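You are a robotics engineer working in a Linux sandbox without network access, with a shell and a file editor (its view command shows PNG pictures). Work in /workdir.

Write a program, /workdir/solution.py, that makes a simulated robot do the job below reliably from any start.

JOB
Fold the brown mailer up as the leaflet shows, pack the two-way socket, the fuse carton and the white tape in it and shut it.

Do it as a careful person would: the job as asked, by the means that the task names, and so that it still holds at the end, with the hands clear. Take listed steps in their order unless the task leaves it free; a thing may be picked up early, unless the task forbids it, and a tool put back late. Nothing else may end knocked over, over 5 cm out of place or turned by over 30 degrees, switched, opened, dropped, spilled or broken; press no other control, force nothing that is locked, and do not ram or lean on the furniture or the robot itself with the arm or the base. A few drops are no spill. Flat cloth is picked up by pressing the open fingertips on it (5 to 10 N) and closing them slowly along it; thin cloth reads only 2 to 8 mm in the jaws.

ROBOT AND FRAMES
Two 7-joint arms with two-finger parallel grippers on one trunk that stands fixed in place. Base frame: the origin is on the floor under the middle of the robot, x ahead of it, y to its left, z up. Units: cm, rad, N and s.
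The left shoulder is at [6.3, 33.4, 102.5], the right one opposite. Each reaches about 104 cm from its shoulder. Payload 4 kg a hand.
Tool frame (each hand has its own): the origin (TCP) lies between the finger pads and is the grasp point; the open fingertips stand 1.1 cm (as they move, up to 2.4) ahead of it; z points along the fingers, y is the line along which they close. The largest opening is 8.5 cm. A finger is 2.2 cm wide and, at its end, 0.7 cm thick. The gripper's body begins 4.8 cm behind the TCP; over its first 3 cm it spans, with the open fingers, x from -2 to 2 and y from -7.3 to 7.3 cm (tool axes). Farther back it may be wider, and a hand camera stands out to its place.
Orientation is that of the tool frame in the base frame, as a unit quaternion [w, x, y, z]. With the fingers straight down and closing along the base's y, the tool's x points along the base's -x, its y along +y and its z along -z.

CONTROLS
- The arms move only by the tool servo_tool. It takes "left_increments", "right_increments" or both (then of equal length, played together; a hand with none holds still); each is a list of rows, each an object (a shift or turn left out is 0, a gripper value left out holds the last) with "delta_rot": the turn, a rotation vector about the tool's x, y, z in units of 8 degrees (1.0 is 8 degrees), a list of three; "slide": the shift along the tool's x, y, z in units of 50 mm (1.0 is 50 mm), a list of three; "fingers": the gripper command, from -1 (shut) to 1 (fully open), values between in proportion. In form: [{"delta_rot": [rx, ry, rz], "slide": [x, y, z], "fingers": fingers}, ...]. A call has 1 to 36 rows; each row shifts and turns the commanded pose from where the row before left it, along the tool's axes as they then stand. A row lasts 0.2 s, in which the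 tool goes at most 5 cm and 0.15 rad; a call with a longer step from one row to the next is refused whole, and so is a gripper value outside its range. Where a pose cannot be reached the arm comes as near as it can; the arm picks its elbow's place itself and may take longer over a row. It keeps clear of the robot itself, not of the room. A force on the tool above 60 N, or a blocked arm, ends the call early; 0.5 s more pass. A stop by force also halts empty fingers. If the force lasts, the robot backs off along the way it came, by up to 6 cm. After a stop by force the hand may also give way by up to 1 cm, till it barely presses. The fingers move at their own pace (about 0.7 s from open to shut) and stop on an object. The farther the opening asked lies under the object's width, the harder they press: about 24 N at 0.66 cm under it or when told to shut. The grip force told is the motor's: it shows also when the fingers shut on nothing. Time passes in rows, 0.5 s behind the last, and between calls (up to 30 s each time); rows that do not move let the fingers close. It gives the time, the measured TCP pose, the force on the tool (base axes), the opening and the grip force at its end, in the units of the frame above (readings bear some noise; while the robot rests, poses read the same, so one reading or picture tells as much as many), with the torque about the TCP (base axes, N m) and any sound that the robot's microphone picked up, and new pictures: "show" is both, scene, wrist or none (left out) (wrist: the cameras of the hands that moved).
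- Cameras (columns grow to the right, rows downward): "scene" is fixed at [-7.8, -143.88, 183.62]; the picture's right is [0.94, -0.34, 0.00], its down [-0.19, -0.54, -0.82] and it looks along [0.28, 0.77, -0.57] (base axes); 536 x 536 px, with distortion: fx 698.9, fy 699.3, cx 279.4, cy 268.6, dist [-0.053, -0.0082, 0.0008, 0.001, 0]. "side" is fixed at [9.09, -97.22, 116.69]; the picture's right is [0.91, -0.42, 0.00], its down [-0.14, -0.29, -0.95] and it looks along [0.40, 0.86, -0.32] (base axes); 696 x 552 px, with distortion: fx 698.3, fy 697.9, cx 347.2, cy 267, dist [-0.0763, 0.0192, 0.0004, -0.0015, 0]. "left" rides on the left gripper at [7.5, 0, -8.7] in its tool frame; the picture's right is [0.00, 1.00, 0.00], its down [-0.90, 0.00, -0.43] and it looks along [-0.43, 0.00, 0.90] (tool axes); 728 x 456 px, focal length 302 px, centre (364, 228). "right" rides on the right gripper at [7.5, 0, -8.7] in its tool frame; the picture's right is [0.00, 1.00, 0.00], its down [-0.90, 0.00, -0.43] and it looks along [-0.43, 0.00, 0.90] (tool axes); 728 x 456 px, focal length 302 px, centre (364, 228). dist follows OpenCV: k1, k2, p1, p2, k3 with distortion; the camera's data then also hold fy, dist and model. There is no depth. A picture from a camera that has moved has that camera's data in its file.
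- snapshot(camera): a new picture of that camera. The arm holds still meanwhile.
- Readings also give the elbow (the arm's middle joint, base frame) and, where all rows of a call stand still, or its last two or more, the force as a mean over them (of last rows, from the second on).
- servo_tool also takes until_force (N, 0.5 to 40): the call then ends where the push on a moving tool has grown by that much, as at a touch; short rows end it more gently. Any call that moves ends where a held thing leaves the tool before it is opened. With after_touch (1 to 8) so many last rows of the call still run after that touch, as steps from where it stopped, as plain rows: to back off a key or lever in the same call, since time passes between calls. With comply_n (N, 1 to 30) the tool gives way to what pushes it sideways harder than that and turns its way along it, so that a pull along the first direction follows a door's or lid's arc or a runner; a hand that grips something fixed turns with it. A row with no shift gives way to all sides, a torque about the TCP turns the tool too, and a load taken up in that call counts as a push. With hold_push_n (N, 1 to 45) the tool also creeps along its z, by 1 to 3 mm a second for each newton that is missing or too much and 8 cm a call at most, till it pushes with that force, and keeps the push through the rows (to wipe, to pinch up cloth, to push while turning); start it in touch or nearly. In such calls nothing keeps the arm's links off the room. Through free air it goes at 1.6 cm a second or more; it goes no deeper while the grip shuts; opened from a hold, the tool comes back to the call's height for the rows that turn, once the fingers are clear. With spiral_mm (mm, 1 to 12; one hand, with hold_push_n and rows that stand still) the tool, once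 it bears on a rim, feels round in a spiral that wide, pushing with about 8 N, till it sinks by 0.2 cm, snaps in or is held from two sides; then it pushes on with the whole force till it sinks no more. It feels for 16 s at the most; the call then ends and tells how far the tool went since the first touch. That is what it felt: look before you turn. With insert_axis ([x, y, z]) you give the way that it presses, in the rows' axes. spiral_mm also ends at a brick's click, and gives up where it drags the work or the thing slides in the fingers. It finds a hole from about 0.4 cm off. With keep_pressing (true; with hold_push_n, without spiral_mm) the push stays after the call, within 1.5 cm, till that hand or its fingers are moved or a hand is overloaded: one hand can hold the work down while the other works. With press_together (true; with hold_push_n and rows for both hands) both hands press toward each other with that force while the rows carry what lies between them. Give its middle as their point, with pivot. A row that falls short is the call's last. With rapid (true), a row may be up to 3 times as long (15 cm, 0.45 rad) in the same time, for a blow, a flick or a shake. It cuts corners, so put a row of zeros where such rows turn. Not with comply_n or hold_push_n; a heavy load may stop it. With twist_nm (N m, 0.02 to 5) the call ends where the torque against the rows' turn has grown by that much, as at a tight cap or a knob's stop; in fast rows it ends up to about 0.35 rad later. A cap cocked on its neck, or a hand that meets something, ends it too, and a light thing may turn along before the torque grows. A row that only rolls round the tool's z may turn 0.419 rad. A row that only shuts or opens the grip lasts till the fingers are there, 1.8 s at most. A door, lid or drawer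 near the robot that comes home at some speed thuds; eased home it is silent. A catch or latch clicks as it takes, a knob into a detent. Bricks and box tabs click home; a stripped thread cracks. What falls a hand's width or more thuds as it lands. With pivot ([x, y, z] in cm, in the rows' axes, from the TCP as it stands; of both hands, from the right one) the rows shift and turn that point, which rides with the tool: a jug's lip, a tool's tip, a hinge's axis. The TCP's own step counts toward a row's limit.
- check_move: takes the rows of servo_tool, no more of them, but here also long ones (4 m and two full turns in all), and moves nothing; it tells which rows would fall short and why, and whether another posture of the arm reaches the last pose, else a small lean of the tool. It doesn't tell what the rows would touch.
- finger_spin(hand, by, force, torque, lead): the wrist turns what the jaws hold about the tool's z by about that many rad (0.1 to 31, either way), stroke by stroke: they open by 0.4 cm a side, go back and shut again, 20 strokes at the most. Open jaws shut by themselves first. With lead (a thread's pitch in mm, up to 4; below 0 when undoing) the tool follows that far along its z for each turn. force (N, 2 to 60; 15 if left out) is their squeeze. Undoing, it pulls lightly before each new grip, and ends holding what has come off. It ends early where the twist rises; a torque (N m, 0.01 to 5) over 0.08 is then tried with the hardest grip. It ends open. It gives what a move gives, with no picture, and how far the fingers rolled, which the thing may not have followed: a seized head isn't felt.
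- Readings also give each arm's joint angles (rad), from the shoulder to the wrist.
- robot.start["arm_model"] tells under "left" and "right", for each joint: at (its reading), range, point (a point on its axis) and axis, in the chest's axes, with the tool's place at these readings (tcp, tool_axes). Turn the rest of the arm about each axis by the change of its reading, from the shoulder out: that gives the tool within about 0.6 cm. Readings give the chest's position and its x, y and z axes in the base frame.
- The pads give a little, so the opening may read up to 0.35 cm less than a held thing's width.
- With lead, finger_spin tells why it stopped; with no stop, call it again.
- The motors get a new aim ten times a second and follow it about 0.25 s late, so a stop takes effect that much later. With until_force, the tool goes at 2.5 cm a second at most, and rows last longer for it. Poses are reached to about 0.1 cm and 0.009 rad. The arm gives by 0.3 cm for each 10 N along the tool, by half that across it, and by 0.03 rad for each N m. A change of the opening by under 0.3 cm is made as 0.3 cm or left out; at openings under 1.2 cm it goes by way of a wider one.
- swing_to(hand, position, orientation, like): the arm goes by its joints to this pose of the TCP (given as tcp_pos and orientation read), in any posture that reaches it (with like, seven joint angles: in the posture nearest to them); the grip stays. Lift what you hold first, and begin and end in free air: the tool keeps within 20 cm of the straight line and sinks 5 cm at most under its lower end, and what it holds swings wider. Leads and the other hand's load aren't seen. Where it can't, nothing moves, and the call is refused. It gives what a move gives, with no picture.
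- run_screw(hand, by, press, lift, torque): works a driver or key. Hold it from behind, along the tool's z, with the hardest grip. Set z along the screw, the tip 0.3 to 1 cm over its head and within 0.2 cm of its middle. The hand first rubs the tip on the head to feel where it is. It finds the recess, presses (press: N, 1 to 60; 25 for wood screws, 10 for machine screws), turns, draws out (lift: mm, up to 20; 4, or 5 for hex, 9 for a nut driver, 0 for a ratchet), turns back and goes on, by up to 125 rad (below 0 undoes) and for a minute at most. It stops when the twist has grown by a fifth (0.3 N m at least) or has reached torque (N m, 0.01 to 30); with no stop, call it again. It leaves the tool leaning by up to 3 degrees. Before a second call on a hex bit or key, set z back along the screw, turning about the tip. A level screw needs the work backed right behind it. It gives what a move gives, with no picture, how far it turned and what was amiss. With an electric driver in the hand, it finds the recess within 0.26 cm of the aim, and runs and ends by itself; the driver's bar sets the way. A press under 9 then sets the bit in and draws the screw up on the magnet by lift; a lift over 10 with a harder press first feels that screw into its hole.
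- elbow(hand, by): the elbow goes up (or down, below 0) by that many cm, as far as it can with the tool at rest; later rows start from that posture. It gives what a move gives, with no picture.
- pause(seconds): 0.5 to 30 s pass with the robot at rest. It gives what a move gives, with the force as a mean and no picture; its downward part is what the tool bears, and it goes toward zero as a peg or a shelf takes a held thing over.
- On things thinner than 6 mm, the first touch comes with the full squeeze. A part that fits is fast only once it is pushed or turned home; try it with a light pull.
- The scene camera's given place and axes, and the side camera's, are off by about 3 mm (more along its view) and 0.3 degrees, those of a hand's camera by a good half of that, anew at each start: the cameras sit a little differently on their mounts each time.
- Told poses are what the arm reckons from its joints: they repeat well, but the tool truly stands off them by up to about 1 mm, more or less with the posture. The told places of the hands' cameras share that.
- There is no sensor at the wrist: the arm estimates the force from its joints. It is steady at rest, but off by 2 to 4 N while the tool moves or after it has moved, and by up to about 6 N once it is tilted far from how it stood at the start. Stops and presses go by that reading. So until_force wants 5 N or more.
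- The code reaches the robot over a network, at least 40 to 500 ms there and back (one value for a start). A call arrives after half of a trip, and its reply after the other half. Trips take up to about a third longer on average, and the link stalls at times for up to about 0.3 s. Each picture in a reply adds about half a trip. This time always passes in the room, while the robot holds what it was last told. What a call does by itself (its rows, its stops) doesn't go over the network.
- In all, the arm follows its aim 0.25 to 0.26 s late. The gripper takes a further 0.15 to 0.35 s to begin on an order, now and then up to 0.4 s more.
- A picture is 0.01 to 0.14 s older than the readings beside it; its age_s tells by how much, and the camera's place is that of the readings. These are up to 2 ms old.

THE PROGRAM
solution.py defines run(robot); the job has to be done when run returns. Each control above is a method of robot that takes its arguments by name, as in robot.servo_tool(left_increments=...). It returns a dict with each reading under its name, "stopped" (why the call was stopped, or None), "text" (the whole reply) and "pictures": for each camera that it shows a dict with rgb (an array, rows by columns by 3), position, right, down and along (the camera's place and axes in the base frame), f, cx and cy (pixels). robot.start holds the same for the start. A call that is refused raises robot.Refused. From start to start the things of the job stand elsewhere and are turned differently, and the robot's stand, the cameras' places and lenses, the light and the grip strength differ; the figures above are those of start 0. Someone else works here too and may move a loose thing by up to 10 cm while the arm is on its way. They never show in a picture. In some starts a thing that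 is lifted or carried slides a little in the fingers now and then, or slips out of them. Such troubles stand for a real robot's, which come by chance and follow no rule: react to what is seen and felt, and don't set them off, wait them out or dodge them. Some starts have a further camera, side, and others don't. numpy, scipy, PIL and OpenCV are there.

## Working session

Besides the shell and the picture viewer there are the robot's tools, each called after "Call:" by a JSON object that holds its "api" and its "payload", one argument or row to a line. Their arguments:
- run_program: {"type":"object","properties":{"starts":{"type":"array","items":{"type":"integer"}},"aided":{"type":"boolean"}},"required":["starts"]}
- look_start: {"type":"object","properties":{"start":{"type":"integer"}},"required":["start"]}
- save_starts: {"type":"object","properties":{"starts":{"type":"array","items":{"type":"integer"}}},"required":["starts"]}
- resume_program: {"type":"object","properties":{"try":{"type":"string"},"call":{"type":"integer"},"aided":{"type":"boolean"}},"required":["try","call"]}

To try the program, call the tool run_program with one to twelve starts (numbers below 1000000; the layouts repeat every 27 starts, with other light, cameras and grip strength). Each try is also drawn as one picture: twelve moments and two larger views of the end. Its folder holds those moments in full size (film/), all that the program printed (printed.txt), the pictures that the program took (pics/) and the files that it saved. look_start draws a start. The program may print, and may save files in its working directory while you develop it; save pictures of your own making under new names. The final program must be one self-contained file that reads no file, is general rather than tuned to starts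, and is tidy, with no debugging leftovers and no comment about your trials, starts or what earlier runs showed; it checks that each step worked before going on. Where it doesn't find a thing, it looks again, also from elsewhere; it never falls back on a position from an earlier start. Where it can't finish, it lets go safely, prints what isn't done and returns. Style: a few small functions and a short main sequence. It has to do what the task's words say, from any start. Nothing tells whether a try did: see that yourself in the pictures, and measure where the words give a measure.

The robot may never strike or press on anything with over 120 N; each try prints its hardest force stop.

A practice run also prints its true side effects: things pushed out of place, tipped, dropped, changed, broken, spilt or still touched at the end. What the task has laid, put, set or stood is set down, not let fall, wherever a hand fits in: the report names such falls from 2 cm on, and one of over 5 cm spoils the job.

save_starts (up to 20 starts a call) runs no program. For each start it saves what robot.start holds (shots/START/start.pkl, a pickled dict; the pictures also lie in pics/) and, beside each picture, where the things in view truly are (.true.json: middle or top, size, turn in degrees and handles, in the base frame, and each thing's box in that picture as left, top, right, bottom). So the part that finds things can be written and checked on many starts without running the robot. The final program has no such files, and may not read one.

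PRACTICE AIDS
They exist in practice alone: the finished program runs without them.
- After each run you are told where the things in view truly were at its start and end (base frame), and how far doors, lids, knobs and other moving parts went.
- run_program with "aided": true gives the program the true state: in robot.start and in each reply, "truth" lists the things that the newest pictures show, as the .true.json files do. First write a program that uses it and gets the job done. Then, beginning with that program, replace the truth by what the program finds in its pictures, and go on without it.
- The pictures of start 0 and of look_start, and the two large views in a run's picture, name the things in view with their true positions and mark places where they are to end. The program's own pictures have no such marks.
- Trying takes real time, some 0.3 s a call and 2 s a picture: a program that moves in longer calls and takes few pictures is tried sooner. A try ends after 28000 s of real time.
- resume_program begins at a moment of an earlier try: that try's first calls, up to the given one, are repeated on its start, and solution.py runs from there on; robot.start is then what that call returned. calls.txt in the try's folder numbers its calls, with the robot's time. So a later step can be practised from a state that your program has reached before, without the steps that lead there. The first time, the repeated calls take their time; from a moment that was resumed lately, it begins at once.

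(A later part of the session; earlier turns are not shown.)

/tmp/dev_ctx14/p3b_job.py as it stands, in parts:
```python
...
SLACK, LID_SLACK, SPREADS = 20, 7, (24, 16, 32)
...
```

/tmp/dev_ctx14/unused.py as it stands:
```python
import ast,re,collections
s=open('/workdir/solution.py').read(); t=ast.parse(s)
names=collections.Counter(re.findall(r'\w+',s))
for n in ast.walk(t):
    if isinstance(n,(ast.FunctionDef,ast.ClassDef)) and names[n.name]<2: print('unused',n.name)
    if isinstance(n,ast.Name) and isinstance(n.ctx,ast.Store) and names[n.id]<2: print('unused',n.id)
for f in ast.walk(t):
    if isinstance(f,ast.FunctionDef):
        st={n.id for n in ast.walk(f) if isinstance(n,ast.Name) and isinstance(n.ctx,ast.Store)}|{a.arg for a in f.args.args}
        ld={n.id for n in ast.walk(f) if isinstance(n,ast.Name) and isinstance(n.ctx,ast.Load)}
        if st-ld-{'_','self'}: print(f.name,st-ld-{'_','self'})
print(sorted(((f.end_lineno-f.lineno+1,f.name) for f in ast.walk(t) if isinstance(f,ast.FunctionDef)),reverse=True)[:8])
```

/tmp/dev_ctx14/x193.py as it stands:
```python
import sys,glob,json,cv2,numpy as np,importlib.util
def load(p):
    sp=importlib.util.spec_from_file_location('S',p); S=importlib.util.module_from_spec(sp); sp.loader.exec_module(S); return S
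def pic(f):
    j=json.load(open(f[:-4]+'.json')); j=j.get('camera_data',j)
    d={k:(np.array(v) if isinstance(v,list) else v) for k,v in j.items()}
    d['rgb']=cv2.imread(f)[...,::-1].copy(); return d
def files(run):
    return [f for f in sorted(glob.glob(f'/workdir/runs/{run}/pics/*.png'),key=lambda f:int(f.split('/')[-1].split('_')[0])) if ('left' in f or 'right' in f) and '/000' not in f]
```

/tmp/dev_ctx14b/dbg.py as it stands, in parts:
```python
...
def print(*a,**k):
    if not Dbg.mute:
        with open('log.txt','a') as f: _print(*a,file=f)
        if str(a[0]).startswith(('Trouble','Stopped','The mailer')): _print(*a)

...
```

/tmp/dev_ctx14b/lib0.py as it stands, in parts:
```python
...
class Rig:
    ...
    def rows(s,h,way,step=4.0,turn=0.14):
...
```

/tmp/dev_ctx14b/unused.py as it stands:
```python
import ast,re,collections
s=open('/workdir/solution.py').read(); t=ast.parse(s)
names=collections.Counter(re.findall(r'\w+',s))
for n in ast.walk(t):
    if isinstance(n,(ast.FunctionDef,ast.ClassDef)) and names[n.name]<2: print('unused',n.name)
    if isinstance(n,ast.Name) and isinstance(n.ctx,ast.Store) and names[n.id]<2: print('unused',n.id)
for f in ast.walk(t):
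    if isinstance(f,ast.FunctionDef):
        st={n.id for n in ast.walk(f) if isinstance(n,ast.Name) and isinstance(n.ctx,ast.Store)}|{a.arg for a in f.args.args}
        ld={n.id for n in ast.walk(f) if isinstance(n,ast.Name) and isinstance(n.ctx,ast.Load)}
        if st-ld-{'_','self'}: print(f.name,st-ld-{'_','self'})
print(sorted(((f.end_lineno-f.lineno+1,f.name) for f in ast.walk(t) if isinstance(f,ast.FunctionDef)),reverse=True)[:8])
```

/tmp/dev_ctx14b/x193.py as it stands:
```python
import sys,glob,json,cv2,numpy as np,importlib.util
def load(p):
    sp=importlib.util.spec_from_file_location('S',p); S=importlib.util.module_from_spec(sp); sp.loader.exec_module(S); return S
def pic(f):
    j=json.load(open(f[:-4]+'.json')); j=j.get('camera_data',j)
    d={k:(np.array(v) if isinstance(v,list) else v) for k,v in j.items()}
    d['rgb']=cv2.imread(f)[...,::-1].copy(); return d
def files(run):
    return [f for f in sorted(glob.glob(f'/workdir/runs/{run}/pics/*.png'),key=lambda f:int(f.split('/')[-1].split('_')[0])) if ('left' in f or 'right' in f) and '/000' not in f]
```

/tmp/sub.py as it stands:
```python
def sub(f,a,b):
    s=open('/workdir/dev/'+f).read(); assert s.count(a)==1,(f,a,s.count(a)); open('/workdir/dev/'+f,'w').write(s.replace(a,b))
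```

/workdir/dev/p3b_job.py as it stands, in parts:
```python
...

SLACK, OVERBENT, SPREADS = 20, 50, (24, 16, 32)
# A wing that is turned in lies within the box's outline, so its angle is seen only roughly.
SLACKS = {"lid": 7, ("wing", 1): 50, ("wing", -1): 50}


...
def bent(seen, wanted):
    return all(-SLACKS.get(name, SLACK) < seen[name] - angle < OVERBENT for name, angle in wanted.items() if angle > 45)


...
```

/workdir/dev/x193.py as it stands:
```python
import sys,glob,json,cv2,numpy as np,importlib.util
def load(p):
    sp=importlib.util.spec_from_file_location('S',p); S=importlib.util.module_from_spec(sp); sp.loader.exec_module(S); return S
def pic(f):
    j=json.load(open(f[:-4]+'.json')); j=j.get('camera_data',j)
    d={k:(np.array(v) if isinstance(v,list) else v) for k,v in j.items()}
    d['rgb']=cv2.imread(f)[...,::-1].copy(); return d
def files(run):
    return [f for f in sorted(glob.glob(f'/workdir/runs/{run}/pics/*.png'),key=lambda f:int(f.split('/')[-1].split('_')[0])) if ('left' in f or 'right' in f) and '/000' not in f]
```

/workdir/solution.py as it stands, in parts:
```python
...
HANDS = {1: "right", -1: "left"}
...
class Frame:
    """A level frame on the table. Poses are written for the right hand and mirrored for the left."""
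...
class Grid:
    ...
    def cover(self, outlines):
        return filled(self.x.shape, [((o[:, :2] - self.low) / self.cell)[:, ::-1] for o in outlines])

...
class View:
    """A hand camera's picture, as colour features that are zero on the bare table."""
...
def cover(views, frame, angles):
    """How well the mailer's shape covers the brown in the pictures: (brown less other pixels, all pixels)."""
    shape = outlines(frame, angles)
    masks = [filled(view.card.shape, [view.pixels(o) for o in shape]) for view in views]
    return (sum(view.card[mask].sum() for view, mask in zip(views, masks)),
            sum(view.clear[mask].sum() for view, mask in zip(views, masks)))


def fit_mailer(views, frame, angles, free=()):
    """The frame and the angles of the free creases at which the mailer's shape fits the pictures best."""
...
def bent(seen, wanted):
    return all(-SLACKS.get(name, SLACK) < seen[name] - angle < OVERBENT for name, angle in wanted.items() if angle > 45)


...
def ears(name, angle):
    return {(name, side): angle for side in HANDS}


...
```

View /tmp/e.png

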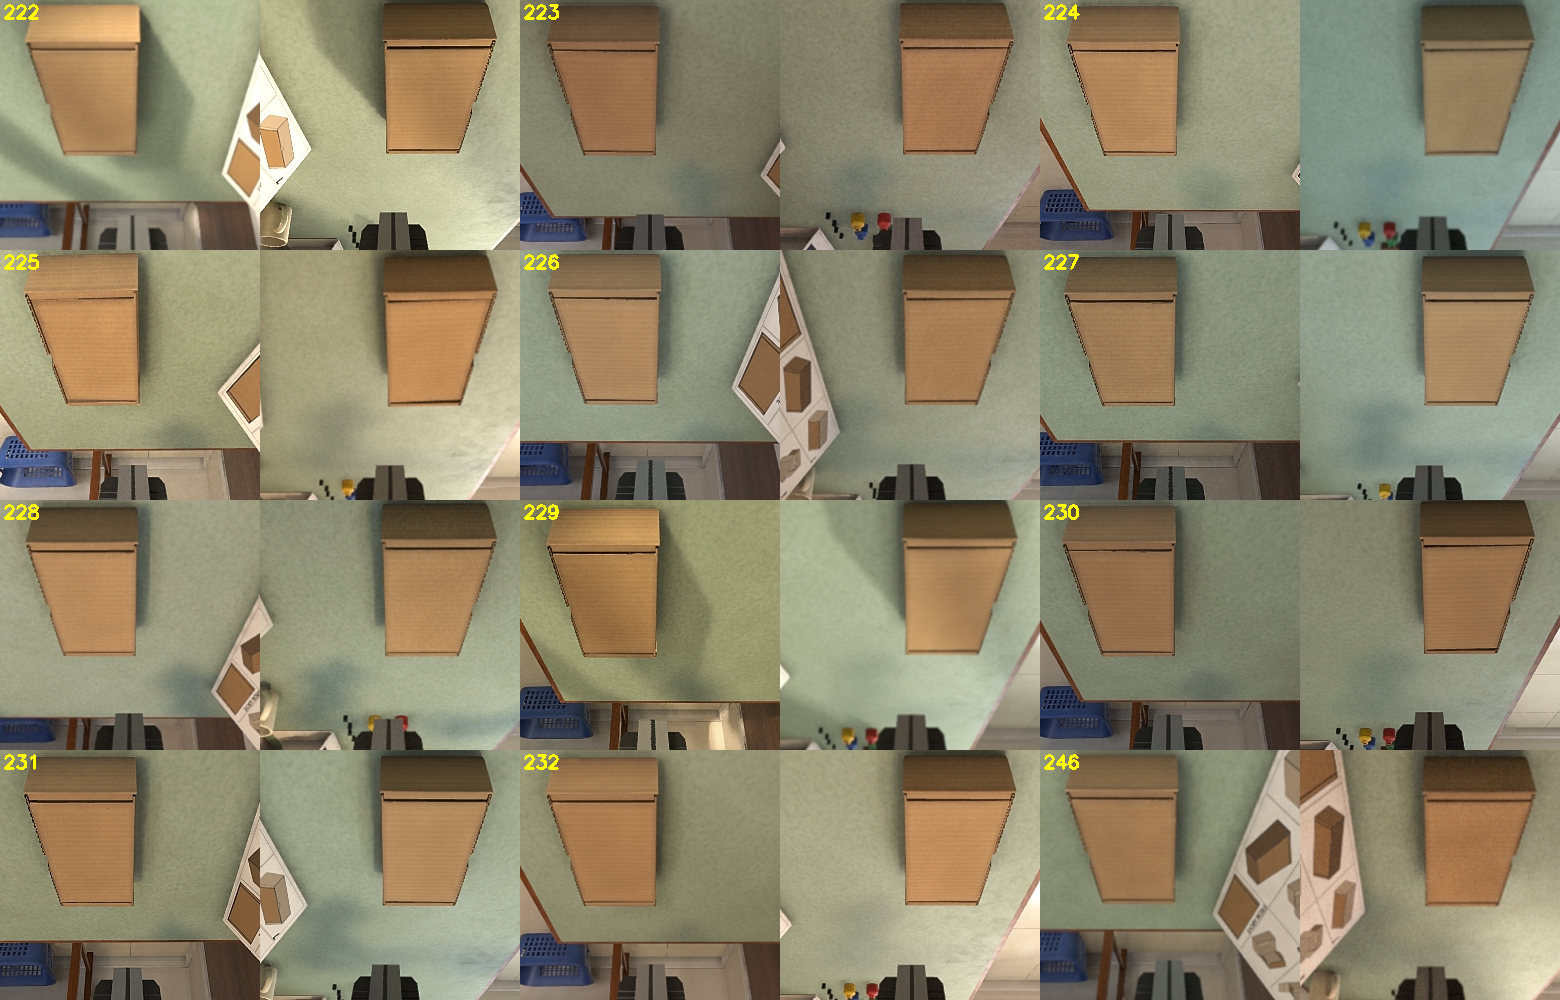

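```bash
cd /workdir; cat > /tmp/w4.py <<'E'
exec(open('/workdir/dev/x193.py').read())
S=load('/workdir/solution.py')
run='097_start226'; F={int(f.split('/')[-1].split('_')[0]):f for f in files(run)}
base={'front':89,'back':89,'lid':-12,**S.ears('front ear',88),**S.ears('back ear',88),('wing',-1):-4}
V0=[S.View(pic(F[k]),0) for k in (265,266)]
best=max(((S.cover(V0,*f)[0],f) for f in (S.fit_mailer(V0,S.Frame(x,0,72,-90),base,['lid']) for x in (38,40,42,44,46))),key=lambda t:t[0])[1][0]
print(best.origin,best.yaw)
W={(n,1):90 for n in('outer','top','inner')}; rows=[]
for n in (309,325):
    P=[pic(F[k]) for k in (n,n+1)]; V=[S.View(p,0) for p in P]
    fr,seen=S.fit_mailer(V,best,{**base,**W},['lid',*W]); s,a=S.cover(V,fr,seen)
    print(n,[round(seen[k]) for k in W],round(s/a,2),S.bent(seen,W))
    rows.append(np.hstack([p['rgb'][20:280,204:524,::-1] for p in P]))
cv2.imwrite('/tmp/v.png',np.hstack(rows))
E
python3 /tmp/w4.py
```

```text
[42.2 -0.2 72. ] -88.4
309 [192, 90, 90] 0.98 False
325 [85, 92, 100] 0.98 True
```

View /tmp/v.png

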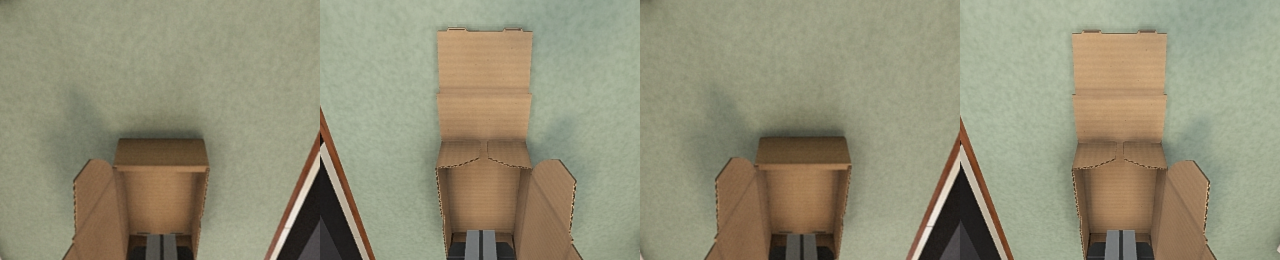

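```bash
cd /workdir; python3 - <<'E'
exec(open('/tmp/sub.py').read())
sub('p3b_job.py',"""SLACK, OVERBENT, SPREADS = 20, 50, (24, 16, 32)
# A wing that is turned in lies within the box's outline, so its angle is seen only roughly.
SLACKS = {"lid": 7, ("wing", 1): 50, ("wing", -1): 50}
""","SLACK, LID_SLACK, WING_SLACK, SPREADS = 20, 7, 50, (24, 16, 32)\n")
sub('p3b_job.py',"""    return all(-SLACKS.get(name, SLACK) < seen[name] - angle < OVERBENT for name, angle in wanted.items() if angle > 45)
""",'''    """Whether the folds are seen to be made. A wing that is turned in shows its angle only roughly."""
    def made(name, beyond):
        if name in [("wing", side) for side in HANDS]:
            return abs(beyond) < WING_SLACK
        return beyond > -(LID_SLACK if name == "lid" else SLACK)
    return all(made(name, seen[name] - angle) for name, angle in wanted.items() if angle > 45)
''')
E
dev/final; python3 dev/unused.py; awk 'length>120' solution.py; diff solution.py /tmp/solution_095.py; cp solution.py /tmp/solution_098.py; rm -rf /tmp/dev_ctx14c; cp -r dev /tmp/dev_ctx14c; python3 /tmp/w4.py; OMP_NUM_THREADS=1 timeout 500 python3 /tmp/w3.py '097_*'
```

```text
[(30, 'move'), (29, 'shut_lid'), (28, 'pick'), (24, 'prise_up'), (24, 'lay_out'), (22, 'fold_back'), (21, 'make_panels'), (20, 'raise_back')]
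488c488
< SLACK, LID_SLACK, WING_SLACK, SPREADS = 20, 7, 50, (24, 16, 32)
---
> SLACK, LID_SLACK, SPREADS = 20, 7, (24, 16, 32)
625,630c625,626
<     """Whether the folds are seen to be made. A wing that is turned in shows its angle only roughly."""
<     def made(name, beyond):
<         if name in [("wing", side) for side in HANDS]:
<             return abs(beyond) < WING_SLACK
<         return beyond > -(LID_SLACK if name == "lid" else SLACK)
<     return all(made(name, seen[name] - angle) for name, angle in wanted.items() if angle > 45)
---
>     return all(seen[name] > angle - (LID_SLACK if name == "lid" else SLACK)
>                for name, angle in wanted.items() if angle > 45)
[42.2 -0.2 72. ] -88.4
309 [192, 90, 90] 0.98 True
325 [85, 92, 100] 0.98 True
right before [2, 2, 2, 2, 3, 3, 3, 4, 4, 5, 5, 70]
right after [71, 88, 89, 90, 90, 92, 92, 93, 94, 98, 99, 99]
left before [-3, -3, -3, -2, -1, -1, -1, 0, 0, 0, 1, 3]
left after [79, 88, 90, 91, 92, 96, 98, 98, 102, 113, 114, 117]
```

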